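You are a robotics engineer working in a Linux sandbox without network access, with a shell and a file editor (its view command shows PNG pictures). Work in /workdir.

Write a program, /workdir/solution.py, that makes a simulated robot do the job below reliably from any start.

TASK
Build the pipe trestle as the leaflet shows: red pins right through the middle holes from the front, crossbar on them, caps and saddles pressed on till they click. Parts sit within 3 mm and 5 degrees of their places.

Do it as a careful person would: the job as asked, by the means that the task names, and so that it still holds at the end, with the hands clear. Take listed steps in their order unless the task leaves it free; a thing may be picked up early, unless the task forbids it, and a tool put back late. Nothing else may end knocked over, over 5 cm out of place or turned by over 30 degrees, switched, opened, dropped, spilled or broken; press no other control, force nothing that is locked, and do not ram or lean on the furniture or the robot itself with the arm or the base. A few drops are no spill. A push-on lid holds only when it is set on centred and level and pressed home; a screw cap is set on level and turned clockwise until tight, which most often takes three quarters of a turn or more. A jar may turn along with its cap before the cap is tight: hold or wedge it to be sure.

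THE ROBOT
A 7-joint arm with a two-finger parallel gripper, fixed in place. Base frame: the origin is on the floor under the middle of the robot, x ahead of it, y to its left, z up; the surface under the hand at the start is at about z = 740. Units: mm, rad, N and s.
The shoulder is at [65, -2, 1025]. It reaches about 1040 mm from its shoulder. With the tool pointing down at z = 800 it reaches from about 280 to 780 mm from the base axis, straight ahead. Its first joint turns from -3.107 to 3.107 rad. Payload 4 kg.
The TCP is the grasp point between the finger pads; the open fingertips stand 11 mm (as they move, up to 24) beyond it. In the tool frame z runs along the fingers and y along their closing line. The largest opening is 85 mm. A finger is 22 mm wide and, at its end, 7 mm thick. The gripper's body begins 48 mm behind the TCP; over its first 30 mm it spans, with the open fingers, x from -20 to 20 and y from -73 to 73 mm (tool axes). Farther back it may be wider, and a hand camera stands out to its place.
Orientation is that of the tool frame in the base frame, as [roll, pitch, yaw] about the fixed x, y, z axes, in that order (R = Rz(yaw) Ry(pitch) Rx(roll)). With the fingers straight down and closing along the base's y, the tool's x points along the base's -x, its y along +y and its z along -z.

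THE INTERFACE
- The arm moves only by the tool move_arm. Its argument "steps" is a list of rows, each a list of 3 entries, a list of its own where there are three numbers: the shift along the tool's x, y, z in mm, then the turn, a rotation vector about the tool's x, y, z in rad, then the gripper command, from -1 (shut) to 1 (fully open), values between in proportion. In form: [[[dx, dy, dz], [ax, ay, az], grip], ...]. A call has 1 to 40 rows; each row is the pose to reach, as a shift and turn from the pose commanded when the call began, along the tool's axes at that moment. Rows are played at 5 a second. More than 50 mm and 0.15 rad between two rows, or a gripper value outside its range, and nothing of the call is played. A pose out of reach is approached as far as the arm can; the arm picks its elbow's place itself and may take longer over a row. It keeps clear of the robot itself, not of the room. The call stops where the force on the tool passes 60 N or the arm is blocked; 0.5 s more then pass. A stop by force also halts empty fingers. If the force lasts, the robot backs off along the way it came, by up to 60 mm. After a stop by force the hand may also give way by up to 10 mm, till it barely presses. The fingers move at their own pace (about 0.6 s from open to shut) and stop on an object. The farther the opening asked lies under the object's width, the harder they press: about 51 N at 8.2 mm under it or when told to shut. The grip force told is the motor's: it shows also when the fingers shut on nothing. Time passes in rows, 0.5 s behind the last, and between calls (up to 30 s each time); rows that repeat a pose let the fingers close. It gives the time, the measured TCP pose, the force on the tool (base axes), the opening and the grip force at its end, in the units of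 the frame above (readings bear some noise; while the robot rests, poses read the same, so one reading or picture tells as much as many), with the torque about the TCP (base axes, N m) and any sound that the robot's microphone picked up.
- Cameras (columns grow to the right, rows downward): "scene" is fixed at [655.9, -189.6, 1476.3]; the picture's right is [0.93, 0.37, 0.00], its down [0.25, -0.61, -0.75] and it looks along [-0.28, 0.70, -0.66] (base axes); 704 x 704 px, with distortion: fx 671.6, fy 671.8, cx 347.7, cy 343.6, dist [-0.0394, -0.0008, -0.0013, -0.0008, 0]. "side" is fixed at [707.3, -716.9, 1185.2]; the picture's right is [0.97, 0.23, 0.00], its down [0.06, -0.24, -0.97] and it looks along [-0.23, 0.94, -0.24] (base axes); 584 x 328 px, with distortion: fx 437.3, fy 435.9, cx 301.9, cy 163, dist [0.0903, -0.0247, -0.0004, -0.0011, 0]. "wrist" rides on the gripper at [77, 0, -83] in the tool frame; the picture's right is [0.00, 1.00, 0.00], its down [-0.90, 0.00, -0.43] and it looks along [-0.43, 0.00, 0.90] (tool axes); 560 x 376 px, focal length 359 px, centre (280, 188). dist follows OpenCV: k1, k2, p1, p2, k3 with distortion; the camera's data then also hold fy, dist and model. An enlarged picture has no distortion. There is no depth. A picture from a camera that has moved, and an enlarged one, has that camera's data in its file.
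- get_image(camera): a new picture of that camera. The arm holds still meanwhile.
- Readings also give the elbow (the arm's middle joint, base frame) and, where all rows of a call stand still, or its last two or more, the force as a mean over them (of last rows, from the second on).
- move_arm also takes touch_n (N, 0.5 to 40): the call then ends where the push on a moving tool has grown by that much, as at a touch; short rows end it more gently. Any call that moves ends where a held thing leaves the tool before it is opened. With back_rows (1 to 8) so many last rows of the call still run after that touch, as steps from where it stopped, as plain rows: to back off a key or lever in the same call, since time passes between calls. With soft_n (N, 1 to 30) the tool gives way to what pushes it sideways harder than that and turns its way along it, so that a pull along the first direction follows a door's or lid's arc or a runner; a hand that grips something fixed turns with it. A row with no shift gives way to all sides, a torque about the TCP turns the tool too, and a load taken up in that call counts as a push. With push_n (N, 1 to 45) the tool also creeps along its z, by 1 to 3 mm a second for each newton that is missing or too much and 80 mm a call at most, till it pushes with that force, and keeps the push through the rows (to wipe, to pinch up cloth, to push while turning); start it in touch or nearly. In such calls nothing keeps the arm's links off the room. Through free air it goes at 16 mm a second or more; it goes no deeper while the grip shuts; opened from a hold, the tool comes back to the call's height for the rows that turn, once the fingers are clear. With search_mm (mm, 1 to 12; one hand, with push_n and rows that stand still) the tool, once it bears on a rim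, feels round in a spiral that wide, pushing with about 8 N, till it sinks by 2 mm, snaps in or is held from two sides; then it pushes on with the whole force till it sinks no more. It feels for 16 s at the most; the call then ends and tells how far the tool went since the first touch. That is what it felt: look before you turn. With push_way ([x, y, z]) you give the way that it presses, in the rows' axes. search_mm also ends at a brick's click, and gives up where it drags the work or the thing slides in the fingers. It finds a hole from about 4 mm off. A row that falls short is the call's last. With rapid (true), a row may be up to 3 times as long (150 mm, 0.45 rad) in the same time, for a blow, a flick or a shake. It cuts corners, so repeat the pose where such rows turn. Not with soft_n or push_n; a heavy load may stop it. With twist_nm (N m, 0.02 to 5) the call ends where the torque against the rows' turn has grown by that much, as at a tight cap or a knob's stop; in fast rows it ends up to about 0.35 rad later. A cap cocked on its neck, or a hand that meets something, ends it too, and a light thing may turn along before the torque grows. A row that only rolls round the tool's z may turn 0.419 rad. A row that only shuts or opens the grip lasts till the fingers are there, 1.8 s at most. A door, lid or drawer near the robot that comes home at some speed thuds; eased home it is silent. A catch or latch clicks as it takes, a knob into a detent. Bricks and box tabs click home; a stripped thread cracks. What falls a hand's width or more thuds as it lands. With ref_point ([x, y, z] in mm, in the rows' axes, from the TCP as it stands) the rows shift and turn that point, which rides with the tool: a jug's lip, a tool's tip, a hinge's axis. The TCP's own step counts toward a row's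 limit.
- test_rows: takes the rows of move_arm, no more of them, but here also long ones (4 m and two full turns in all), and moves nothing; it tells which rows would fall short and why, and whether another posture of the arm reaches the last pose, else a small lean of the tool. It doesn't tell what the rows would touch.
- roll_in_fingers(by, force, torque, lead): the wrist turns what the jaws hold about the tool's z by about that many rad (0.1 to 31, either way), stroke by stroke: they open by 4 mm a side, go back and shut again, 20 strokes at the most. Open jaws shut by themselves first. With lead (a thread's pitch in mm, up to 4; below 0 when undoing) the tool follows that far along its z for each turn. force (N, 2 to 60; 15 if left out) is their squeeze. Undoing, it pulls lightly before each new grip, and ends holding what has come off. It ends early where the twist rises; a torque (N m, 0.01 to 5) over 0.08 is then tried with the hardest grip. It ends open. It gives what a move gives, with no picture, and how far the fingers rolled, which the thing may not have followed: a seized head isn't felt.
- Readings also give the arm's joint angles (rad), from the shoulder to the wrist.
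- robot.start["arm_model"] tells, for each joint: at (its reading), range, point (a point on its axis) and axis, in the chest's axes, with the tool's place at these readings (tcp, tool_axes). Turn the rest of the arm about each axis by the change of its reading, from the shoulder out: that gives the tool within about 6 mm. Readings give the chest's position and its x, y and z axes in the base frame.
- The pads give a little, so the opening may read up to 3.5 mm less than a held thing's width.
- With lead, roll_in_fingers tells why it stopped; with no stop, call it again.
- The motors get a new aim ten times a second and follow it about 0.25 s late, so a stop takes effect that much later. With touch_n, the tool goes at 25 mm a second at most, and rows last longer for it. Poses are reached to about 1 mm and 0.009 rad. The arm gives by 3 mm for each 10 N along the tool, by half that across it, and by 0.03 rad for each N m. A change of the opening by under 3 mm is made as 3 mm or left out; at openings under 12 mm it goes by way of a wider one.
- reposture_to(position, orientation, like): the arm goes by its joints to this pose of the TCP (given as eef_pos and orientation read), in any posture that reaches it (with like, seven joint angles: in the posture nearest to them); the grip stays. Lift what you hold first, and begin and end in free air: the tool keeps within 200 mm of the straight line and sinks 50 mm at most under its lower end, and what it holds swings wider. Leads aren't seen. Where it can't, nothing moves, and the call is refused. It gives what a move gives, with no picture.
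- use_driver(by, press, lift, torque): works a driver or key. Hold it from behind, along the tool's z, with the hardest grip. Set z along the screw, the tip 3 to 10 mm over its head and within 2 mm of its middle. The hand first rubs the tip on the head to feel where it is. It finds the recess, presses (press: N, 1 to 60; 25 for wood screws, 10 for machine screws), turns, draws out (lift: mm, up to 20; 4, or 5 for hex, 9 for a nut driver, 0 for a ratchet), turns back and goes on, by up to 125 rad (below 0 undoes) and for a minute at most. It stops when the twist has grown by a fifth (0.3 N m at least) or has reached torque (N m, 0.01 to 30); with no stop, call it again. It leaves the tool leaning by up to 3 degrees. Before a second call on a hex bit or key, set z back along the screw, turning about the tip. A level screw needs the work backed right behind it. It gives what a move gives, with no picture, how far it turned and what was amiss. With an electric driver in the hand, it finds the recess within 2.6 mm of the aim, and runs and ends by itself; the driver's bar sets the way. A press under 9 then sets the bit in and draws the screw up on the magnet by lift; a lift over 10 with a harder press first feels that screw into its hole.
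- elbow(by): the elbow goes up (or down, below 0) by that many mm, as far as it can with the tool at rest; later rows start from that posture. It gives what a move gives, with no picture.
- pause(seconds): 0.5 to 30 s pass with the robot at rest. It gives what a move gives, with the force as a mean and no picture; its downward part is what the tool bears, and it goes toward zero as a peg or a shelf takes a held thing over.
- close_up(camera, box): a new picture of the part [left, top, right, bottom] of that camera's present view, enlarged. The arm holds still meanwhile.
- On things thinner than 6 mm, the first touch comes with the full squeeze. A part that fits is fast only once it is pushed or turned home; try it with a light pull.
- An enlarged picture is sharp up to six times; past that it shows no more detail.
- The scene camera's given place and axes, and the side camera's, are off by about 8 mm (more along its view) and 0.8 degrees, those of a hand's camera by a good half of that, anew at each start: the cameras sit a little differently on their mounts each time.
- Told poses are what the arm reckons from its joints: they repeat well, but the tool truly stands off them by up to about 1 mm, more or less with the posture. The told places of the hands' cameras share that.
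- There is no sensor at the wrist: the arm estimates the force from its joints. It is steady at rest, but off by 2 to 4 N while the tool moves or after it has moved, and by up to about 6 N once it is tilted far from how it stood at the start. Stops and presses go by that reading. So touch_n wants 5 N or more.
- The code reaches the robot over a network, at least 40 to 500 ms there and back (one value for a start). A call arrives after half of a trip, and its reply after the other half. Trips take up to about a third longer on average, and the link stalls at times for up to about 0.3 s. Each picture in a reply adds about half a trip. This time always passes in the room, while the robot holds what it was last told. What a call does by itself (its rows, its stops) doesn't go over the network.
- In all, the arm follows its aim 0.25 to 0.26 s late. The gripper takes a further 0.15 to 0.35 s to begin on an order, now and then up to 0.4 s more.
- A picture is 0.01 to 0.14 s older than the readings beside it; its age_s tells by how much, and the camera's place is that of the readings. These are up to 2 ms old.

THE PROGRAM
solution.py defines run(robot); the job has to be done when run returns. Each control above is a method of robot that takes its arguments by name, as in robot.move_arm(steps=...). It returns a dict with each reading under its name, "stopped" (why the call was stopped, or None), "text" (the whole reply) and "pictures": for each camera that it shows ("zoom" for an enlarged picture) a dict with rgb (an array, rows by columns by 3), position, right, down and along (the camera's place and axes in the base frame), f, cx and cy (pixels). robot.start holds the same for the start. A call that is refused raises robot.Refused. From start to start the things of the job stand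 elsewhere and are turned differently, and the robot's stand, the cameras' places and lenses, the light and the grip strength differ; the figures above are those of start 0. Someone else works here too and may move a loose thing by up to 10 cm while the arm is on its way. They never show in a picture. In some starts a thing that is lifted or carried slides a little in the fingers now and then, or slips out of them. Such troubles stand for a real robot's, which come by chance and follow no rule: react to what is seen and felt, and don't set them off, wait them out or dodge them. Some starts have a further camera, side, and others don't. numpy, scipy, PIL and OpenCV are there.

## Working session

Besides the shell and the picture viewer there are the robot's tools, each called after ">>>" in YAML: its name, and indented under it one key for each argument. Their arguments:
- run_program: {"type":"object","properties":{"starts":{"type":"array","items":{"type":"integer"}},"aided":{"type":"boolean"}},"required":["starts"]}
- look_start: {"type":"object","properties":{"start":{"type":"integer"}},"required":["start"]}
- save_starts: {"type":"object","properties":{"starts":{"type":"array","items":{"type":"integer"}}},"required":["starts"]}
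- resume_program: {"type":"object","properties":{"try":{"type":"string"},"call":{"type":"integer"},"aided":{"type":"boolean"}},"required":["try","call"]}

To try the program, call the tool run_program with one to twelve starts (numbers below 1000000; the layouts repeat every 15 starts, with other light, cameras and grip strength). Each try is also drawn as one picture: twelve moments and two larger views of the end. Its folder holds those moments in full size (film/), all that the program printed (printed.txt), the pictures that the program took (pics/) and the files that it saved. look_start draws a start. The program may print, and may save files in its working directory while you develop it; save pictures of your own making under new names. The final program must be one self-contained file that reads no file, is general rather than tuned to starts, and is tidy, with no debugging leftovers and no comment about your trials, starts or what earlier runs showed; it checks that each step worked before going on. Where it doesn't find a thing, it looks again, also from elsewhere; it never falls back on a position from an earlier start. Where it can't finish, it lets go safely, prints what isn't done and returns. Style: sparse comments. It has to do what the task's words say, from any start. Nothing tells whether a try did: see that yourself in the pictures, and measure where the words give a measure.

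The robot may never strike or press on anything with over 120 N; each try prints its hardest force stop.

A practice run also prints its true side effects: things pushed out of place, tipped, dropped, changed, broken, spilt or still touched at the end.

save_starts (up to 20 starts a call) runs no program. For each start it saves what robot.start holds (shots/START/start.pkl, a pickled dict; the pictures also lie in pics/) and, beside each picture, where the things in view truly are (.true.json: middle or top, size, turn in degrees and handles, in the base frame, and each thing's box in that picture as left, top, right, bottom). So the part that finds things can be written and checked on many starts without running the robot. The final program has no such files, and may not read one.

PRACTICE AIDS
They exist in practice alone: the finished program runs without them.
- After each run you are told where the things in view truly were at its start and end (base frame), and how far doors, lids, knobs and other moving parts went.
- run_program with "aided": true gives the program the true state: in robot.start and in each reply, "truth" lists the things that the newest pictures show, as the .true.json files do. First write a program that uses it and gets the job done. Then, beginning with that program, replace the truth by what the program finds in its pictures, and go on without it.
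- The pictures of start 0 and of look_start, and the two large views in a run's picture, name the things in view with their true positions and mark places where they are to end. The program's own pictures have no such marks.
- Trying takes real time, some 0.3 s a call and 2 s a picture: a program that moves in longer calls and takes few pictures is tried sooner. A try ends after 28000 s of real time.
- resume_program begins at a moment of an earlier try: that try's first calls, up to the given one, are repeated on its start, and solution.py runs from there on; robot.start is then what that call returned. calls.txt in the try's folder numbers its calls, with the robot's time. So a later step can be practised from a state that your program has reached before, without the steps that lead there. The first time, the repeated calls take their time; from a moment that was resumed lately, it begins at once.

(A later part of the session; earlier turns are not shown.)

View /tmp/a.png

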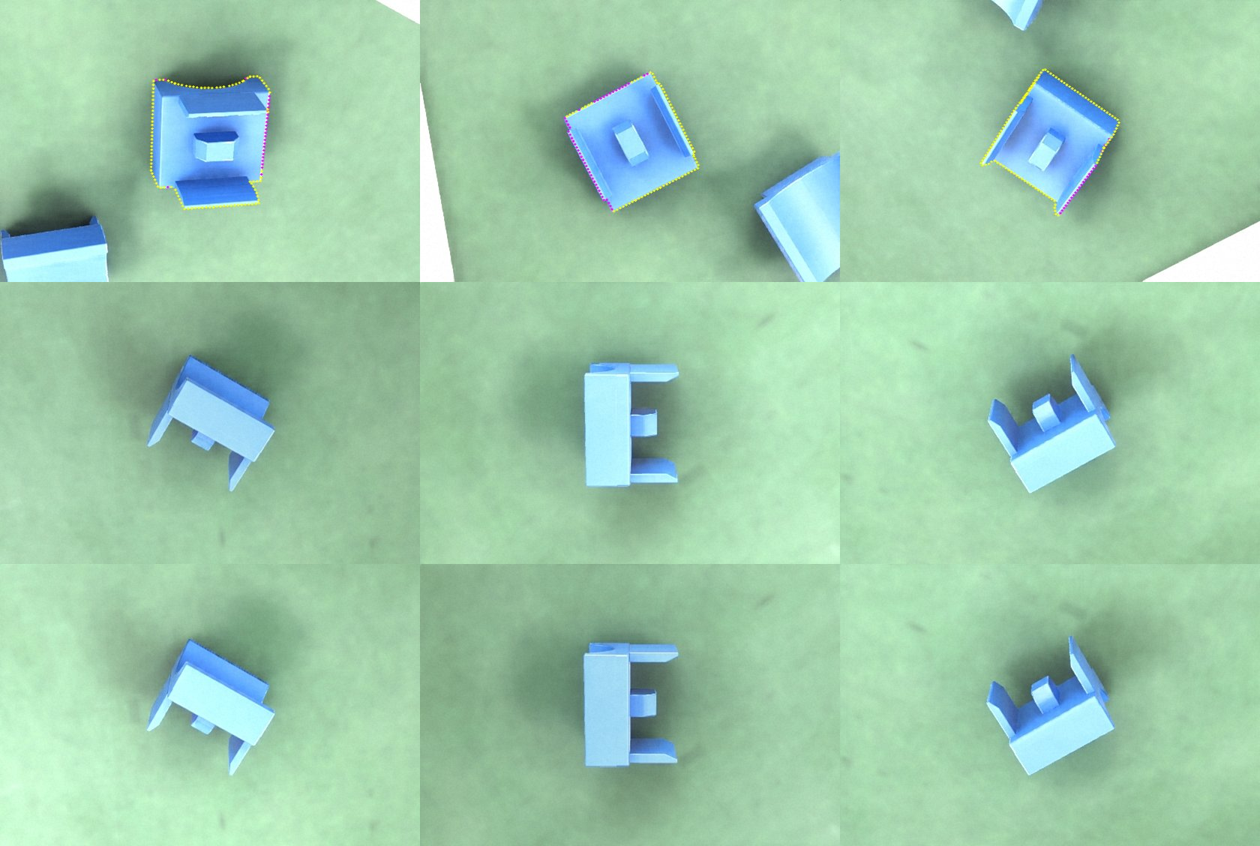

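```bash
cd /workdir && ls && wc -l dev/p*.py && cat dev/p4_find.py
```

```text
dev
pics
runs
shots
solution.py
start0
tmp
tools
  255 dev/p1_shapes.py
  229 dev/p2_fit.py
  265 dev/p3_arm.py
  288 dev/p4_find.py
  109 dev/p5_grips.py
  342 dev/p6_scout.py
  389 dev/p7_build.py
   27 dev/pintest.py
 1904 total


# ---------------------------------------------------------------- finding things

LIKELY, SURE, CERTAIN = .45, .65, .72
SMALL = ("cap", "saddle", "pin")
FROM_ABOVE = View(dict(rgb=np.zeros((600, 600, 3)), f=1000.0, cx=300, cy=300),
                  frame((0, 0, TABLE_Z + 1400)) @ DOWN, Camera(), [])


class Layers:
    """The edges of several views, laid on level planes over a patch of the table and averaged."""

    def __init__(self, views, known, low, high, cell, border):
        self.cell, self.pad = cell, int(border / cell) + 2
        self.low = np.asarray(low, float)
        self.size = tuple(int(n) for n in (np.asarray(high) - self.low) / cell + 1)
        middle = np.r_[(self.low + high) / 2, TABLE_Z]
        self.views = [(view, cv2.GaussianBlur(view.rgb, (0, 0), max(.6, .55 * cell * view.scale(middle))),
                       view.free_of(known)) for view in views]
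        self.fields = {}

    def field(self, z, colour):
        z = round(z / 4) * 4
        if (z, *colour) not in self.fields:
            size = tuple(n + 2 * self.pad for n in self.size)
            plane = np.array([[self.cell, 0, 0], [0, self.cell, 0], [0, 0, z], [0, 0, 1.0]])
            plane[:2, 2] = self.low - self.pad * self.cell
            total = np.zeros((3, *size[::-1]), np.float32)
            for view, rgb, free in self.views:
                K = np.array([[view.f, 0, view.centre[0], 0], [0, view.f, view.centre[1], 0], [0, 0, 1, 0]])
                H = K @ inverse(view.T) @ plane
                valid = cv2.warpPerspective(free, H, size, flags=cv2.WARP_INVERSE_MAP | cv2.INTER_NEAREST)
                x, y, w, h = cv2.boundingRect(valid)
                if w * h < 9:
                    continue
                image = rgb @ np.float32(colour) if any(colour) else rgb
                image = cv2.warpPerspective(image, H @ [[1, 0, x], [0, 1, y], [0, 0, 1]], (w, h),
                                            flags=cv2.WARP_INVERSE_MAP | cv2.INTER_LINEAR,
                                            borderMode=cv2.BORDER_REPLICATE)
                gx, gy = (cv2.Sobel(image, -1, *d, scale=1 / 8) for d in ((1, 0), (0, 1)))
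                if any(colour):
                    a, b, weight = gx, gy, cv2.magnitude(gx, gy) + 4
                else:
                    xx, yy, xy = (cv2.transform(p, np.ones((1, 3))) for p in (gx * gx, gy * gy, gx * gy))
                    a, b, weight = xx - yy, 2 * xy, xx + yy + 30
                total[:, y:y + h, x:x + w] += np.stack([a / weight, b / weight, np.ones_like(a)]) * valid[y:y + h, x:x + w]
            self.fields[(z, *colour)] = total[:2] / (total[2] + .4)
        return self.fields[(z, *colour)]

    def match(self, points, angles, colours):
        """How well edges at these places, with normals at these angles, are met at each shift."""
        w, h = self.size
        total = np.zeros((h, w), np.float32)
        for (x, y, z), angle, colour in zip(points, angles, colours):
            i, j = round(y / self.cell) + self.pad, round(x / self.cell) + self.pad
            a, b = self.field(z, colour)[:, i:i + h, j:j + w]
            angle = angle if any(colour) else 2 * angle
            cv2.scaleAdd(a, np.cos(angle), total, total)
            cv2.scaleAdd(b, np.sin(angle), total, total)
        return total / len(points)

    def peaks(self, kind, T, count):
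        """The best places for the thing, lying as in T and turned any way, as pairs of merit and pose."""
        thing = Thing(kind, T)
        X, normal, colours = edge_samples(thing, FROM_ABOVE, [])
        pick = np.unique(np.linspace(0, len(X) - 1, 70).astype(int))
        X, angles = X[pick], np.arctan2(-normal[pick, 1], normal[pick, 0])
        colours = [tuple(pair.reshape(2, 3)[k % 3 // 2]) for k, pair in enumerate(colours[pick])]
        circuit = 2 * np.pi / (thing.shape.symmetry if abs(T[2, 2]) > .999 else 1)
        turns = max(4, int(circuit * np.linalg.norm(X[:, :2], axis=1).max() / (2.2 * self.cell)))
        best, best_yaw = np.full((2, *self.size[::-1]), -1, np.float32)
        for yaw in np.arange(turns) * circuit / turns:
            merit = self.match(carry(turn(EZ, yaw), X), angles + yaw, colours)
            best_yaw[merit > best] = yaw
            np.maximum(best, merit, out=best)
        found = []
        for _ in range(count):
            i, j = np.unravel_index(best.argmax(), best.shape)
            found.append((best[i, j], flat(*self.low + self.cell * np.array([j, i]), 0, best_yaw[i, j]) @ T))
            cv2.circle(best, (int(j), int(i)), int(16 / self.cell), -1, -1)
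        return found


def as_laid_out(kind):
    shape = SHAPES[kind]
    return [shape.resting(shape.rests[0], floor=PIN_REST if kind == "pin" else 0)]


def as_fallen(kind, floors=(0, PLATE_TOP)):
    shape = SHAPES[kind]
    return [shape.resting(R, floor=floor) for R in shape.rests for floor in floors]


def as_leaning(kind, floors=(0, PLATE_TOP)):
    shape, poses = SHAPES[kind], []
    for R, axis, floor in itertools.product(shape.rests, (0, 1), floors):
        extent = np.ptp(shape.hull @ R.T, axis=0)
        step = min(16 / extent[1 - axis], .45)
        if extent[2] < 100:
            for angle in np.arange(step, .7, step):
                poses += [shape.resting(rot(np.eye(3)[axis] * a) @ R, floor=floor) for a in (angle, -angle)]
    return poses


def views_of(point, views, most=5):
    showing = [view for view in views if view.inside(view.pixels(point))]
    return sorted(showing, key=lambda view: -view.scale(point))[:most]


def reversed_poses(thing):
    """Poses that show nearly the same outline as the thing's own."""
    if thing.kind == "pin":
        return [frame(thing.body, rot(EZ * np.pi) @ thing.T[:3, :3])]
    middle, over, quarter = thing.shape.middle, turn(EX, np.pi), turn(EZ, np.pi / 2)
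    turns = dict(foot=[turn(EZ, np.pi)], crossbar=[turn(EX, k * np.pi / 2) for k in (1, 2, 3)],
                 saddle=[over, quarter, quarter @ over], post=[over], cap=[over]).get(thing.kind, [])
    return [thing.T @ frame(middle) @ R @ frame(-middle) for R in turns]


def shows_mark(thing, views):
    """How plainly a pin's shaft or the crossbar's top slots show where this pose has them, from 0.3 to 1."""
    points, steps = carry(thing.T, thing.shape.mark[0]), []
    aside = thing.T[:3, 0] * thing.shape.mark[1]
    for view in views:
        if unit(view.T[:3, 3] - thing.middle) @ thing.T[:3, 2] > .18:
            uv = view.pixels(np.stack([points - aside, points, points + aside]))
            steps += list(np.linalg.norm(np.diff(view.read(uv), axis=0), axis=2).min(0)[view.inside(uv).all(0)])
    return np.interp(np.median(steps) if thing.kind == "pin" else np.mean(steps), (4, 14), (.3, 1)) if len(steps) > 4 else .7


def coloured(kind, view, pixels):
    """Which of the pixels have the colour of this kind of part; bare metal may have any."""
    rgb, table = view.read(pixels), view.camera.table
    r, g, b = np.moveaxis(rgb, -1, 0) / (rgb.max(-1) + 20)
    if kind == "cap":
        greyer = 2 * g - r - b < .4 * table @ (-1, 2, -1) / (table.max() + 20)
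        return greyer & (np.ptp([r, g, b], axis=0) < .3) & (rgb[..., 1] < 1.6 * table[1])
    return dict(saddle=(b > r + .27) & (b > g + .13) & (g > r), pin=(r > g + .18) & (g < b + .14)).get(kind, r >= 0)


def shows_colour(thing, views, known):
    (low, high), solids, shown = thing.shape.boxes[0], [s for other in known for s in other.solids()], []
    points = carry(thing.T, low + (high - low) * np.array(list(itertools.product((.2, .4, .6, .8), repeat=3))))
    for view in views:
        uv = view.pixels(points)
        free = view.inside(uv) & ~hidden(points, view.T[:3, 3], solids + view.hand)
        shown += list(coloured(thing.kind, view, uv[None])[0][free])
    return sum(shown) >= len(shown) / 2


def masks_of(known, spared):
    """The solids that blot out the picture, less the lowest one of some kinds: a part may lie on or against that."""
    return [s for thing in known for s in thing.solids()[thing.kind in spared:]]


def blotches(kind, views, known, area, count, cell=3.0):
    """Points where the views agree that something has the colour of a small part, each with its merit."""
    points = np.dstack(np.meshgrid(*(np.arange(*ends, cell) for ends in np.transpose(area)), TABLE_Z + 14))
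    right, shown = np.zeros((2, *points.shape[:2]), np.float32)
    for view in views:
        uv = view.pixels(points)
        free = cv2.remap(view.free_of(masks_of(known, () if kind == "cap" else ("foot",))), np.float32(uv), None, cv2.INTER_NEAREST)
        right += free * coloured(kind, view, uv)
        shown += free
    share = (right / (shown + .5)) ** 2
    merit = cv2.GaussianBlur(share, (0, 0), (5 if kind == "pin" else 8) / cell) - 1.3 * cv2.GaussianBlur(share, (0, 0), 35 / cell)
    found = []
    while len(found) < count and merit.max() > .2:
        i, j = np.unravel_index(merit.argmax(), merit.shape)
        log("blotch", kind, points[i, j], float(merit.max()))  #dbg
        found.append((merit.max(), points[i, j]))
        cv2.circle(merit, (int(j), int(i)), int(35 / cell), -1, -1)
    return found


def floor_under(point, known):
    """How far over the table the highest piece of the trestle beneath the point ends."""
    solids = [s for t in known if t.placed or t.kind == "foot" for s in t.solids()]
    tops = [carry(T, corners(box))[:, 2].max() for T, box in solids if hidden(point[None], point - 500 * EZ, [(T, box)])[0]]
    return max([top - TABLE_Z for top in tops if top < point[2] + 8], default=0.0)


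def at_rest(thing, floor):
    """The nearest pose in which the thing would lie firmly at this height."""
    shape, R = thing.shape, thing.T[:3, :3]
    up = max((R @ S[:3, :3] @ rest[2] for rest in shape.rests for S in shape.turns), key=lambda up: up[2])
    return shape.resting(rot(unit(np.cross(up, EZ)) * np.arccos(min(up[2], 1))) @ R, thing.middle[:2], floor)


def settle(kind, T, views, known, give):
    """The thing that this rough pose leads to. It is taken to lean or hover only if that fits clearly better."""
    def fitted(T, give):
        thing = Thing(kind, T)
        fit([thing], near, known, give, (4, 2.5, 1.5, 1, .7, .5))
        return thing

    near = views_of(carry(T, SHAPES[kind].middle), views)
    options = [fitted(T, give)]
    if options[0].score > .33:
        options += [fitted(T, give) for T in reversed_poses(options[0])]
    if give is ANY_WAY:
        for thing in [option for option in options if option.score > .4]:
            if kind == "pin":
                thing.T = thing.T @ turn(EY, np.arctan2(thing.T[2, 0], thing.T[2, 2]))
            floor, height = floor_under(thing.middle, known), carry(thing.T, thing.shape.hull)[:, 2].min() - TABLE_Z
            thing.evidence *= max(.75 - .012 * max(height - floor, -4 * height, 0), .1)
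            options.append(fitted(at_rest(thing, floor), ON_TABLE))
    for thing in options if SHAPES[kind].mark else ():
        thing.evidence *= shows_mark(thing, near)
    return max(options, key=lambda t: t.evidence * t.score)


def distinct(things, known):
    """The likely ones among the things, the best first and none in another's place."""
    kept = []
    for thing in sorted(things, key=lambda t: -t.evidence):
        taken = [s for other in [*known, *kept] for s in other.solids()]
        if thing.score > LIKELY and clearance([frame()], thing.solids(), taken)[0] > -4:
            kept.append(thing)
    return kept


def search(kind, views, known, area, poses, give, cell=2.0, tries=6, masked=True):
    """Looks for things of a kind between two corners of the table, lying as in one of the poses."""
    layers = Layers(views, masks_of(known, ("foot", "leaflet")) if masked else [], *area, cell, 1.2 * SHAPES[kind].radius + 10)
    peaks = [peak for T in poses for peak in layers.peaks(kind, T, max(2, tries // len(poses)))]
    peaks.sort(key=lambda peak: -peak[0])
    things = [settle(kind, T, views, known, give) for _, T in peaks[:tries]]
    log_search(kind, peaks, things)  #dbg
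    return distinct([t for t in things if shows_colour(t, views_of(t.middle, views), known)], known)


def search_at(kind, views, known, point, tries=8):
    """Tries all the ways in which a small part may lie with its body at about this point."""
    near = [t for t in known if clearance([frame(point)], [(frame(), span(1, 1, (0, 200)))], t.solids(), 120)[0] < 120]
    shifts, ranked, shape = 2.5 * level_shifts(3), [], SHAPES[kind]
    floors = {floor_under(point + (x, y, 0), near) for x in (-15, 15) for y in (-15, 15)}
    for T, yaw in itertools.product(as_fallen(kind, floors) + as_leaning(kind, floors), np.arange(0, 2 * np.pi, 9 / shape.radius)):
        thing = Thing(kind, turn(EZ, yaw) @ T)
        thing.T = shifted(thing.T, (point - thing.body) * (1, 1, 0))
        merit = agreement([thing], views, near, shifts, 2.0)
        ranked.append((merit.max(), shifted(thing.T, shifts[merit.argmax()])))
    ranked.sort(key=lambda pair: -pair[0])
    return [settle(kind, T, views, known, ANY_WAY) for _, T in ranked[:tries]]


def around(point, reach):
    return point[:2] - reach, point[:2] + reach


TABLE_AREA = np.array([(-50, -650), (1050, 1000)])
GRID = np.array([(x, y, TABLE_Z) for x in range(*TABLE_AREA[:, 0], 10) for y in range(*TABLE_AREA[:, 1], 10)])


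def table_colour(views, foot):
    angles = np.linspace(0, 2 * np.pi, 60)
    ring = carry(foot.T, np.c_[190 * np.cos(angles), 100 * np.sin(angles), 0 * angles])
    return np.median(np.vstack([v.read(v.pixels(ring)[None])[0][v.inside(v.pixels(ring))] for v in views]), axis=0)


def bare_table(views):
    """Which points of the grid show the table's own hue in one of the views."""
    def hue(rgb):
        return (rgb - rgb.mean(-1, keepdims=True)) / (rgb.sum(-1, keepdims=True) + 20)

    bare = np.zeros(len(GRID), bool)
    for view in views:
        own = hue(view.camera.table)
        mask = np.linalg.norm(hue(cv2.GaussianBlur(view.rgb, (0, 0), 1.5)) - own, axis=-1) < .6 * np.linalg.norm(own)
        mask = cv2.morphologyEx(np.uint8(mask), cv2.MORPH_OPEN, np.ones((5, 5), np.uint8))
        uv = view.pixels(GRID)
        shown = view.inside(uv)
        bare[shown] |= mask[uv[shown, 1].astype(int), uv[shown, 0].astype(int)] > 0
    return bare


def walls(bare):
    """Upright slabs along those edges of the table, as far as it was seen, that face away from the robot."""
    hull = cv2.approxPolyDP(cv2.convexHull(np.float32(GRID[bare, :2])), 15, True)[:, 0]
    slabs = []
    for a, b in zip(hull, np.roll(hull, -1, 0)):
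        out = unit((b - a)[::-1] * (1, -1))
        out *= np.sign(out @ (a - hull.mean(0)))
        if out @ a > 300:
            slabs.append((flat(*(a + b) / 2, 0, np.arctan2(out[1], out[0])),
                          span((0, 300), np.linalg.norm(b - a) + 1000, (0, 2000))))
    return slabs
```

```bash
cd /workdir && cat dev/dbg.py && cat tools/ed.py && cat tools/build.py && ls runs/031_start143
```

```text
import sys,pickle,glob,time,os
sys.path.insert(0,'/workdir/tools'); from mont import mont
for f in sorted(glob.glob('/workdir/dev/p[0-9]_*.py')): exec(compile(''.join(l if '#dbg' not in l else '\n' for l in open(f)),f,'exec'))
np.set_printoptions(precision=2,suppress=True,linewidth=170)
_s=open('/workdir/dev/log.py').read()
exec(_s[_s.index('KIND ='):_s.index('def log(')]); exec(_s[_s.index('def overlay'):_s.index('def log_fit')])
_s=open('/workdir/dev/aided.py').read(); exec(_s[:_s.index('def _survey')])
def scene_view(pic,cam=None):
    return View(pic,frame(pic['position'],np.c_[pic['right'],pic['down'],pic['along']]),cam or Camera(),[])
def unpack(d,cam=None):
    if cam is None: cam=Camera(); cam.fix=d['fix']
    return View(dict(rgb=cv2.imdecode(d['jpg'],1),f=d['f'],cx=d['centre'][0]+.5,cy=d['centre'][1]+.5),d['told'],cam,d['hand'])
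def mk(rows):
    out=[]
    for r in rows:
        t=Thing(r[0],r[1]); t.placed=r[2]; out.append(t)
    return out
def sub(f,a,b):
    f='/workdir/dev/'+f; s=open(f).read(); assert s.count(a)==1,(f,a,s.count(a)); open(f,'w').write(s.replace(a,b))
def between(f,a,b,new):
    f='/workdir/dev/'+f; s=open(f).read(); i=s.index(a); j=s.index(b,i) if b else len(s); open(f,'w').write(s[:i]+new+s[j:])
P1,P2,P3,P4,P5,P6,P7='p1_shapes.py','p2_fit.py','p3_arm.py','p4_find.py','p5_grips.py','p6_scout.py','p7_build.py'
#!/usr/bin/env python3
"""build.py [final|dev|aided]"""
import sys,glob,re
mode=sys.argv[1] if len(sys.argv)>1 else 'dev'
src=''.join(open(f).read() for f in sorted(glob.glob('/workdir/dev/p[0-9]_*.py')))
if mode=='final':
    src=''.join(l for l in src.splitlines(True) if '#dbg' not in l)
else:
    src+='\n\n'+open('/workdir/dev/log.py').read()
    for extra in sys.argv[2:]: src+='\n\n'+open('/workdir/dev/'+extra+'.py').read()
compile(src,'solution.py','exec')
open('/workdir/solution.py','w').write(src); print(mode,len(src.splitlines()),'lines')
al003.pkl
al005.pkl
al006.pkl
al007.pkl
al008.pkl
al010.pkl
al012.pkl
al013.pkl
al014.pkl
al015.pkl
al017.pkl
al019.pkl
al020.pkl
al021.pkl
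al022.pkl
al023.pkl
al024.pkl
al025.pkl
al027.pkl
al029.pkl
al030.pkl
al031.pkl
al032.pkl
al033.pkl
al034.pkl
al035.pkl
al037.pkl
al039.pkl
al040.pkl
al041.pkl
al042.pkl
al043.pkl
al045.pkl
al047.pkl
al048.pkl
al049.pkl
al050.pkl
al052.pkl
al054.pkl
al055.pkl
al056.pkl
al057.pkl
al059.pkl
al061.pkl
al066.pkl
al068.pkl
al069.pkl
al077.pkl
al079.pkl
al080.pkl
al081.pkl
al082.pkl
calls.txt
film
film.png
fit001.jpg
fit002.jpg
fit003.jpg
fit004.jpg
fit005.jpg
fit006.jpg
fit007.jpg
fit008.jpg
fit009.jpg
fit010.jpg
fit011.jpg
fit012.jpg
fit013.jpg
fit014.jpg
fit015.jpg
fit016.jpg
fit017.jpg
fit018.jpg
fit019.jpg
fit020.jpg
fit021.jpg
fit022.jpg
fit023.jpg
fit024.jpg
fit025.jpg
fit026.jpg
fit027.jpg
fit028.jpg
fit029.jpg
fit030.jpg
fit031.jpg
fit032.jpg
fit033.jpg
fit034.jpg
fit035.jpg
fit036.jpg
fit037.jpg
fit038.jpg
fit039.jpg
fit040.jpg
fit041.jpg
fit042.jpg
fit043.jpg
fit044.jpg
fit045.jpg
fit046.jpg
fit047.jpg
fit048.jpg
fit049.jpg
fit050.jpg
fit051.jpg
fit052.jpg
fit053.jpg
fit054.jpg
fit055.jpg
fit056.jpg
fit057.jpg
fit058.jpg
fit059.jpg
fit060.jpg
fit061.jpg
fit062.jpg
fit063.jpg
fit064.jpg
fit065.jpg
fit066.jpg
fit067.jpg
fit068.jpg
fit069.jpg
fit070.jpg
fit071.jpg
fit072.jpg
fit073.jpg
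fit074.jpg
fit075.jpg
fit076.jpg
fit077.jpg
fit078.jpg
fit079.jpg
fit080.jpg
fit081.jpg
fit082.jpg
fit083.jpg
fit084.jpg
fit085.jpg
fit086.jpg
log.txt
pics
printed.txt
scan1.pkl
scan2.pkl
scan3.pkl
scan4.pkl
scan5.pkl
scan6.pkl
scan7.pkl
scan8.pkl
solution.py
study1.jpg
study1.pkl
study10.jpg
study10.pkl
study11.jpg
study11.pkl
study12.jpg
study12.pkl
study13.jpg
study13.pkl
study14.jpg
study14.pkl
study15.jpg
study15.pkl
study16.jpg
study16.pkl
study17.jpg
study17.pkl
study2.jpg
study2.pkl
study3.jpg
study3.pkl
study4.jpg
study4.pkl
study5.jpg
study5.pkl
study6.jpg
study6.pkl
study7.jpg
study7.pkl
study8.jpg
study8.pkl
study9.jpg
study9.pkl
views1.jpg
views2.jpg
views3.jpg
views4.jpg
views5.jpg
views6.jpg
views7.jpg
views8.jpg
```

```bash
cd /workdir && cat dev/p6_scout.py
```

```text
# ---------------------------------------------------------------- knowing the table

THREE_SIDES, FOUR_SIDES = (2.1, 0, -2.1), (-2.3, -.8, .8, 2.3)


class Scout:
    """Moves the hand about, looks with its camera and keeps track of what stands where."""

    def __init__(self, robot):
        self.robot, self.arm, self.camera = robot, Arm(robot), Camera()
        self.things, self.foot = [], None
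        self.floor, self.walls = [(frame(), span(4000, 4000, (0, TABLE_Z)))], []
        self.bare = np.zeros(len(GRID), bool)
        picture = robot.start["pictures"]["wrist"]
        self.f, self.centre = picture["f"], np.array([picture["cx"], picture["cy"]])
        self.size = np.array(picture["rgb"].shape[1::-1])

    def others(self, thing):
        return [t for t in self.things if t is not thing]

    def obstacles(self, without=None):
        return self.walls + [s for t in self.others(without) if t is not self.arm.held for s in t.solids()]

    def loose(self, kind=None):
        return [t for t in self.things if t.kind in KIT and kind in (None, t.kind) and not t.placed]

    def built(self):
        return [self.foot] + [t for t in self.things if t.placed]

    def missing(self):
        lack = {name: kind.count - sum(t.kind == name for t in self.things) for name, kind in KIT.items()}
        return {name: count for name, count in lack.items() if count > 0}

    def inland(self, points):
        """How far inside the table's edge each point lies."""
        table = cv2.convexHull(np.float32(GRID[self.bare, :2]))
        return np.array([cv2.pointPolygonTest(table, point[:2].tolist(), True) for point in points])

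    def sag(self):
        """How far the held part may sink in the fingers on its way."""
        return max(KIT[self.arm.held.kind].sinks) if self.arm.held else 0

    def gap(self, T):
        return clearance([T], self.arm.solids(), self.floor + self.obstacles())[0]

    def way_to(self, T):
        return route(self.arm.aim, self.arm.joints[6], T, self.arm.solids(), self.floor + self.obstacles())

    def parked(self, swing=0.0):
        """A pose high up and drawn in, at about the hand's bearing."""
        bearing, *_, spin = wound(self.arm.aim, self.arm.joints[6])
        return from_polar((min(bearing, 1.1) + swing, 420, TABLE_Z + 360, 0, 0, np.clip(spin, -2.4, 2.4)))

    def keep_low(self, T):
        """Carries the held part just over the table, as near to T as it gets with nothing in the way."""
        arm, fixed = self.arm, self.floor + self.obstacles()
        a, b = wound(arm.aim, arm.joints[6]), wound(T, posture(T)[3])
        low = a.copy()
        low[2] += max(0, TABLE_Z + 55 - carry(arm.held.T, arm.held.shape.corners)[:, 2].min())
        rise, ways = arc(a, low), []
        if not a[2] < low[2] < b[2] - 40 or clearance(rise, arm.solids(), fixed).min() < min(self.gap(arm.aim) - 1.5, 10):
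            return
        for wide in (0, 70, -70, 140, -140):
            across = arc(low, np.r_[b[0], b[1] + wide, low[2], b[3:]])
            gaps = np.min([clearance(frame(EZ * z) @ across, arm.solids(), fixed) for z in (-self.sag() / 2, 40, 80, 120)], axis=0)
            inland = self.inland(P[:3, 3] for P in across)
            count = np.r_[(gaps > 18) & reachable(across) & (inland >= min(inland[0], 90)), False].argmin()
            ways += [across[:k + 1] for k in range(2, count)]
        if ways:
            arm.play(rise + min(ways, key=lambda way: np.hypot(*(way[-1] - T)[:2, 3]) + 3 * len(way)))

    def go(self, T):
        arm = self.arm
        arm.raise_elbow()
        if arm.held:
            self.keep_low(T)
        if abs(arm.joints[2]) > 1.5 or arm.joints[5] < 0:
            arm.play(self.way_to(self.parked()), 3)
            if arm.T[2, 3] > TABLE_Z + 300:
                arm.untwist()
        if not arm.play(self.way_to(T), 3):
            raise Trouble("the arm was stopped on its way")
        if not np.allclose(arm.aim, T):
            arm.reach(T)

    def snap(self, spots=None, margin=10):
        """A picture from the hand, enlarged around the spots if any are given."""
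        told, box = self.arm.T @ MOUNT, None
        if spots is not None:
            Y = carry(inverse(told @ self.camera.fix), spots)
            depth = np.maximum(Y[:, 2:], 20)
            uv = np.clip(self.f * Y[:, :2] / depth + self.centre, 0, self.size)
            part = max(((np.ptp(uv, axis=0) + 2 * margin * self.f / depth.min()) / self.size).max(), .25)
            if part < .85:
                low = np.clip((uv.min(0) + uv.max(0) - self.size * part) / 2, 0, self.size * (1 - part))
                box = [int(v) for v in (*low, *(low + self.size * part))]
        if box:
            picture = self.robot.close_up(camera="wrist", box=box)["pictures"]["zoom"]
        else:
            picture = self.robot.get_image(camera="wrist")["pictures"]["wrist"]
        return View(picture, told, self.camera, [(self.arm.T, box) for box in hand_boxes(self.arm.width)[:6]])

    def look(self, thing, spots, R, margin=10):
        """A close picture of spots on a thing, from the handiest pose, turned as R if that shows them all."""
        middle, carried, others = spots.mean(0), self.arm.solids(), self.obstacles(thing)
        inward = unit(np.cross(middle - SHOULDER, EZ))
        options = itertools.product((0, 1.5, -1.5, 3), (0, .15, .3, .5), (0, 25, 50), (0, 30, -30, 65, -65),
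                                    (55, 75, 100, 130, 170, 210, 260, 330))
        options = sorted(options, key=lambda o: 100 * abs(o[0]) + 400 * o[1] + o[2] / 4 + abs(o[3]) + o[4])
        turned = {o[:2]: frame(middle, rot(inward * o[1]) @ rot(EZ * o[0]) @ R) for o in options[::-1]}
        poses = np.array([turned[o[:2]] @ frame(np.negative(o[2:])) for o in options])
        best, shown = None, 0
        for T in poses[reachable(poses)]:
            Y = carry(inverse(T @ MOUNT), spots)
            seen = ((np.abs(Y[:, :2]) + margin) * self.f < Y[:, 2:] * self.size / 2).all(1)
            if seen.sum() > shown:
                seen &= ~hidden(carry(inverse(T), spots), MOUNT[:3, 3], carried[:6] + carried[len(hand(0)):], 2)
            if seen.sum() > shown:
                seen &= ~hidden(spots, carry(T, MOUNT[:3, 3]), others, -1)
            if seen.sum() > shown and self.gap(T) > 15 and self.gap(shifted(T, -self.sag() * EZ)) > 3:
                best, shown = T, seen.sum()
                if seen.all():
                    break
        if best is None:
            raise Trouble(f"there is no place to look at the {thing.kind} from")
        self.go(best)
        return self.snap(spots, margin)

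    def refit(self, thing, views, give=ON_TABLE, **options):
        fit([thing], views, self.others(thing), give, **options)
        log_fit(self, thing, views)  #dbg
        return thing.score

    def follow(self, thing, views, reach):
        """Refits a thing that may have been pushed by up to reach; it stays as it was unless the views show it well."""
        before = thing.T
        if self.refit(thing, views, radii=(3, 2, 1, .7, .5)) < SURE:
            thing.T = before
            self.refit(thing, views, radii=np.geomspace(reach, .7, 10))
        if thing.evidence < 10:
            thing.T = before
        return thing.evidence

    def pictures_from(self, choices, spots=None):
        """A picture from the first safe pose of each choice."""
        views = []
        if not self.arm.held:
            self.arm.opening = 85.0
        for poses in choices:
            safe = (T for T in poses if T[2, 3] > TABLE_Z + 225 and reachable(T) and self.gap(T) > 35)
            for T in itertools.islice(safe, 3):
                with contextlib.suppress(NoWay):
                    self.go(T)
                    views.append(self.snap(spots, 25))
                    break
        log_views(views)  #dbg
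        return views

    def views_round(self, point, spins, distances, spots=None):
        bearing = polar(frame(point))[0]
        choices = [[frame(point, from_polar((bearing, 0, 0, aside, -lean, spin))[:3, :3])
                    @ frame(unit(np.array([.33, 0, -1])) * (distance + farther) - MOUNT[:3, 3])
                    for aside in (0, .2, .4, -.2) for lean in (0, .15, .3, .45, .6, .75) for farther in (0, 60, 130)]
                   for spin, distance in zip(spins, itertools.cycle(distances))]
        return self.pictures_from(choices, spots)

    def sweep(self, bearings, spin=0.0):
        """Pictures from high up, along a near and a far arc over the table."""
        middle = polar(self.foot.T)[0]
        return self.pictures_from(
            [from_polar((middle + bearing * less - 360 * aside / radius, radius * nearer, TABLE_Z + 360, aside, -lean, spin))
             for less in (1, .8, .6) for aside in (0, .15, .3) for nearer in (1, .85)]
            for radius, lean, order in ((470, .3, 1), (600, .55, -1)) for bearing in bearings[::order])

    def first_sight(self):
        """Finds the foot and the walls roughly, with the scene camera."""
        self.arm.leave_mast()
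        for swing in (0, -.4, -.4):
            self.go(self.parked(swing))
            picture = self.robot.get_image(camera="scene")["pictures"]["scene"]
            told = frame(picture["position"], np.c_[picture["right"], picture["down"], picture["along"]])
            scene = View(picture, told, Camera(), [])
            found = search("foot", [scene], [], TABLE_AREA, as_laid_out("foot"), LEVEL, 3.0, 4)
            if found and (found[0].score > SURE or swing):
                self.foot, scene.camera.table = found[0], table_colour([scene], found[0])
                self.things, self.walls = [self.foot], walls(bare_table([scene]))
                return scene
        raise Trouble("the foot is not to be seen")

    def find_foot(self, views):
        """Finds the foot anew; what has been built on it goes along."""
        found, area = [], around(self.foot.middle, 160)
        for some in (views, *([view] for view in views_of(self.foot.middle, views))):
            if not any(t.score > CERTAIN for t in found):
                found += search("foot", some, self.loose(), area, as_laid_out("foot"), LEVEL, 3.0, 4)[:1]
        if not found:
            raise Trouble("the foot is not to be seen")
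        before, T = self.foot.T, max(found, key=lambda t: t.evidence).T
        self.foot.T = flat(*T[:2, 3], TABLE_Z, yaw_of(T))
        self.refit(self.foot, views, radii=(4, 2.5, 1.5, 1, .7))
        change = self.foot.T @ inverse(before)
        for thing in self.things:
            if thing.placed:
                thing.T = change @ thing.T
        return change

    def calibrate(self, things, views, radii):
        """Finds how the camera sits on the hand, together with the places of the things."""
        fit(things, views, [t for t in self.things if t not in things], ON_TABLE, radii,
            camera_give=np.array([5, 5, 7, .012, .012, .012]))
        log("mount", len(views), self.camera.fix[:3, 3], rotvec(self.camera.fix[:3, :3]) * 100, show(self.foot))  #dbg

    def find_mount(self, close, far):
        """Calibrates on the foot, starting from how it seems to move as the hand turns round it."""
        shifts, weights = 2 * level_shifts(20), 1.0
        seen = np.ravel([shifts[agreement([self.foot], [view], [], shifts, 2.0).argmax(), :2] for view in close])
        if len(close) > 2:
            A = np.vstack([np.c_[np.eye(2), -view.T[:2, :2]] for view in close])
            for _ in range(4):
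                x = np.linalg.lstsq((A.T * weights).T, seen * weights, rcond=None)[0]
                weights = 1 / np.hypot(1, (A @ x - seen) / 3)
            self.foot.T = shifted(self.foot.T, (*x[:2], 0))
            self.camera.fix = self.camera.fix @ frame((*x[2:] * .6, 0), rot(np.array([-x[3], x[2], 0]) * .4 / 350))
        self.calibrate([self.foot], close + views_of(self.foot.middle, far, 3), (8, 6, 4, 2.5, 1.5, 1, 1))
        if self.foot.score < .7:
            self.camera.fix = frame()
            raise Trouble("the views of the foot do not agree")

    def find_leaflet(self, scene, views):
        """The leaflet stands in the way and shows pictures of the parts, so it has to be known."""
        found = [t for t in self.things if t.kind == "leaflet"]
        found = found or search("leaflet", [scene, *views], [self.foot], TABLE_AREA, as_laid_out("leaflet"), ON_TABLE, 5.0, 1)
        fit(found, views, [self.foot], ON_TABLE, (14, 10, 6, 4, 2.5, 1.5, 1))
        self.things = [self.foot, *found]

    def survey(self):
        scene = self.first_sight()
        views = self.sweep((.72, .36, 0, -.36, -.72))
        scene.told = self.find_foot(views) @ scene.told
        self.camera.table = table_colour(views, self.foot)
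        self.bare = bare_table(views)
        self.walls = walls(self.bare | bare_table([scene]))
        self.find_leaflet(scene, views)
        close = self.views_round(self.foot.middle, np.linspace(-2.4, 2.4, 7), (300, 400))
        self.find_mount(close, views)
        views += close
        self.find_leaflet(scene, views)
        self.scan(views, TABLE_AREA)
        if self.missing():
            views += self.sweep((1, .55, .18, -.18, -.55, -1), .6)
            self.scan(views, TABLE_AREA)
        self.calibrate([self.foot, *self.loose("post"), *self.loose("crossbar")], views, (1.5, 1, 1, .7))
        self.bare |= bare_table(views)
        for part in self.loose():
            if part.kind == "pin":
                self.floor.append((flat(*part.middle[:2], TABLE_Z, yaw_of(part.T)), span(90, 120, (0, PIN_REST))))
            else:
                self.bare |= hidden(GRID, part.middle + 3000 * EZ, part.solids(), 15)
        log_things(self, views)  #dbg

    def study(self, kind, point, rough=None):
        """Makes sure of a part and of the way it lies with enlarged pictures from three sides."""
        radius = SHAPES[kind].radius
        spots = carry(rough, SHAPES[kind].corners) if rough is not None else point + corners(span(radius, radius, 28))
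        views = self.views_round(point, THREE_SIDES, (300 + radius,), spots)
        found = [settle(kind, rough, views, self.things, ANY_WAY)] if rough is not None else []
        if kind in SMALL:
            found += search_at(kind, views, self.things, point)
        elif found[0].score < .8:
            found += search(kind, views, self.things, around(point, 40), as_leaning(kind), ANY_WAY, tries=12)
        found = distinct([t for t in found if t.score > .55 and shows_colour(t, views, self.things)], self.things)
        log_study(self, kind, point, found, views)  #dbg
        self.things += found[:1]

    def scan(self, views, area):
        """Checks the loose parts against the views and searches the area for those that are missing."""
        for part in self.loose():
            near = views_of(part.middle, views)
            if len(near) > 1 and self.follow(part, near, 7) < -3:
                self.things.remove(part)
        known = GRID[self.bare, :2]
        area = np.maximum(area[0], known.min(0)), np.minimum(area[1], known.max(0))
        doubtful = {}
        for kind, count in self.missing().items():
            doubtful[kind] = search(kind, views, self.things, area, as_laid_out(kind), ON_TABLE)
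            self.things += [t for t in doubtful[kind][:count] if t.score > CERTAIN and t.evidence > 20 and t.T[2, 2] > .99]
        for kind, count in self.missing().items():
            found = distinct(doubtful[kind], self.things)
            for poses in (as_fallen,) if kind in SMALL else (as_fallen, as_leaning):
                if sum(t.score > SURE for t in found) < count:
                    found += search(kind, views, self.things, area, poses(kind), ANY_WAY, tries=14)
                    found = distinct(found, self.things)
            leads = [(t.score, t.body, t.T) for t in found]
            if kind in SMALL:
                leads += [(merit + .2, point, None) for merit, point in blotches(kind, views, self.things, area, count + 1)]
            leads, studied = [lead for lead in leads if self.inland([lead[1]])[0] > -10], []
            for _, point, rough in sorted(leads, key=lambda lead: -lead[0])[:count + 3]:
                if kind in self.missing() and all(np.hypot(*(point - other)[:2]) > 12 for other in studied):
                    self.study(kind, point, rough)
                    studied.append(point)

    def search_trestle(self, place):
        """Looks for a part that has landed in its place or on top of the trestle."""
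        kind, shape, goal, depth = place.kind, SHAPES[place.kind], place.goal, KIT[place.kind].depth
        views = self.views_round(carry(goal, shape.middle), THREE_SIDES, (330,), carry(goal, shape.corners))
        found = [Thing(kind, shifted(goal, -place.way * short) @ turn(axis, 5 / shape.radius))
                 for short in np.arange(0, depth + 5, 5) for axis in (0 * EZ, EX, -EX, EY, -EY)]
        for part in found:
            fit([part], views, self.things, ANY_WAY, (4, 2.5, 1.5, 1, .7, .5))
        part = max(found, key=lambda t: t.evidence)
        short, aside, askew = place.misfit(part)
        log("in place?", show(part), "short", short, "aside", aside, "askew", askew); log_study(self, kind, goal[:3, 3], [part], views)  #dbg
        if part.score > SURE and short > -3 and shows_colour(part, views, self.things):
            self.things.append(part)
            if short < depth - 3 and aside < 4 and askew < .15:
                place.part, part.placed = part, True
        elif kind in SMALL:
            middle = self.foot.middle + 120 * EZ
            views = self.views_round(middle, THREE_SIDES, (350,))
            poses = as_fallen(kind, {round(top_spots(t)[:, 2].max() - TABLE_Z) for t in self.built()})
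            poses += [shape.resting(np.eye(3), floor=goal[2, 3] - TABLE_Z + 4)]
            for lead in search(kind, views, self.things, around(middle, 130), poses, ANY_WAY, tries=14, masked=False)[:2]:
                if kind in self.missing():
                    self.study(kind, lead.body, lead.T)

    def find_again(self, thing, place):
        """Looks for a thing round where it last was, then on the trestle, then farther afield."""
        point, views = np.r_[thing.middle[:2], TABLE_Z], []
        self.things = self.others(thing)
        for reach, distance in ((170, 330), (320, 480)):
            views += self.views_round(point, FOUR_SIDES, (distance,))
            for leaflet in (t for t in self.things if t.kind == "leaflet"):
                self.follow(leaflet, views, 40)
            self.scan(views, around(point, reach))
            if reach < 200 and place.kind in self.missing():
                self.search_trestle(place)
            log_things(self, views)  #dbg
            if not self.missing():
                return
        self.scan(views + self.sweep((.9, .45, 0, -.45, -.9)), TABLE_AREA)
```

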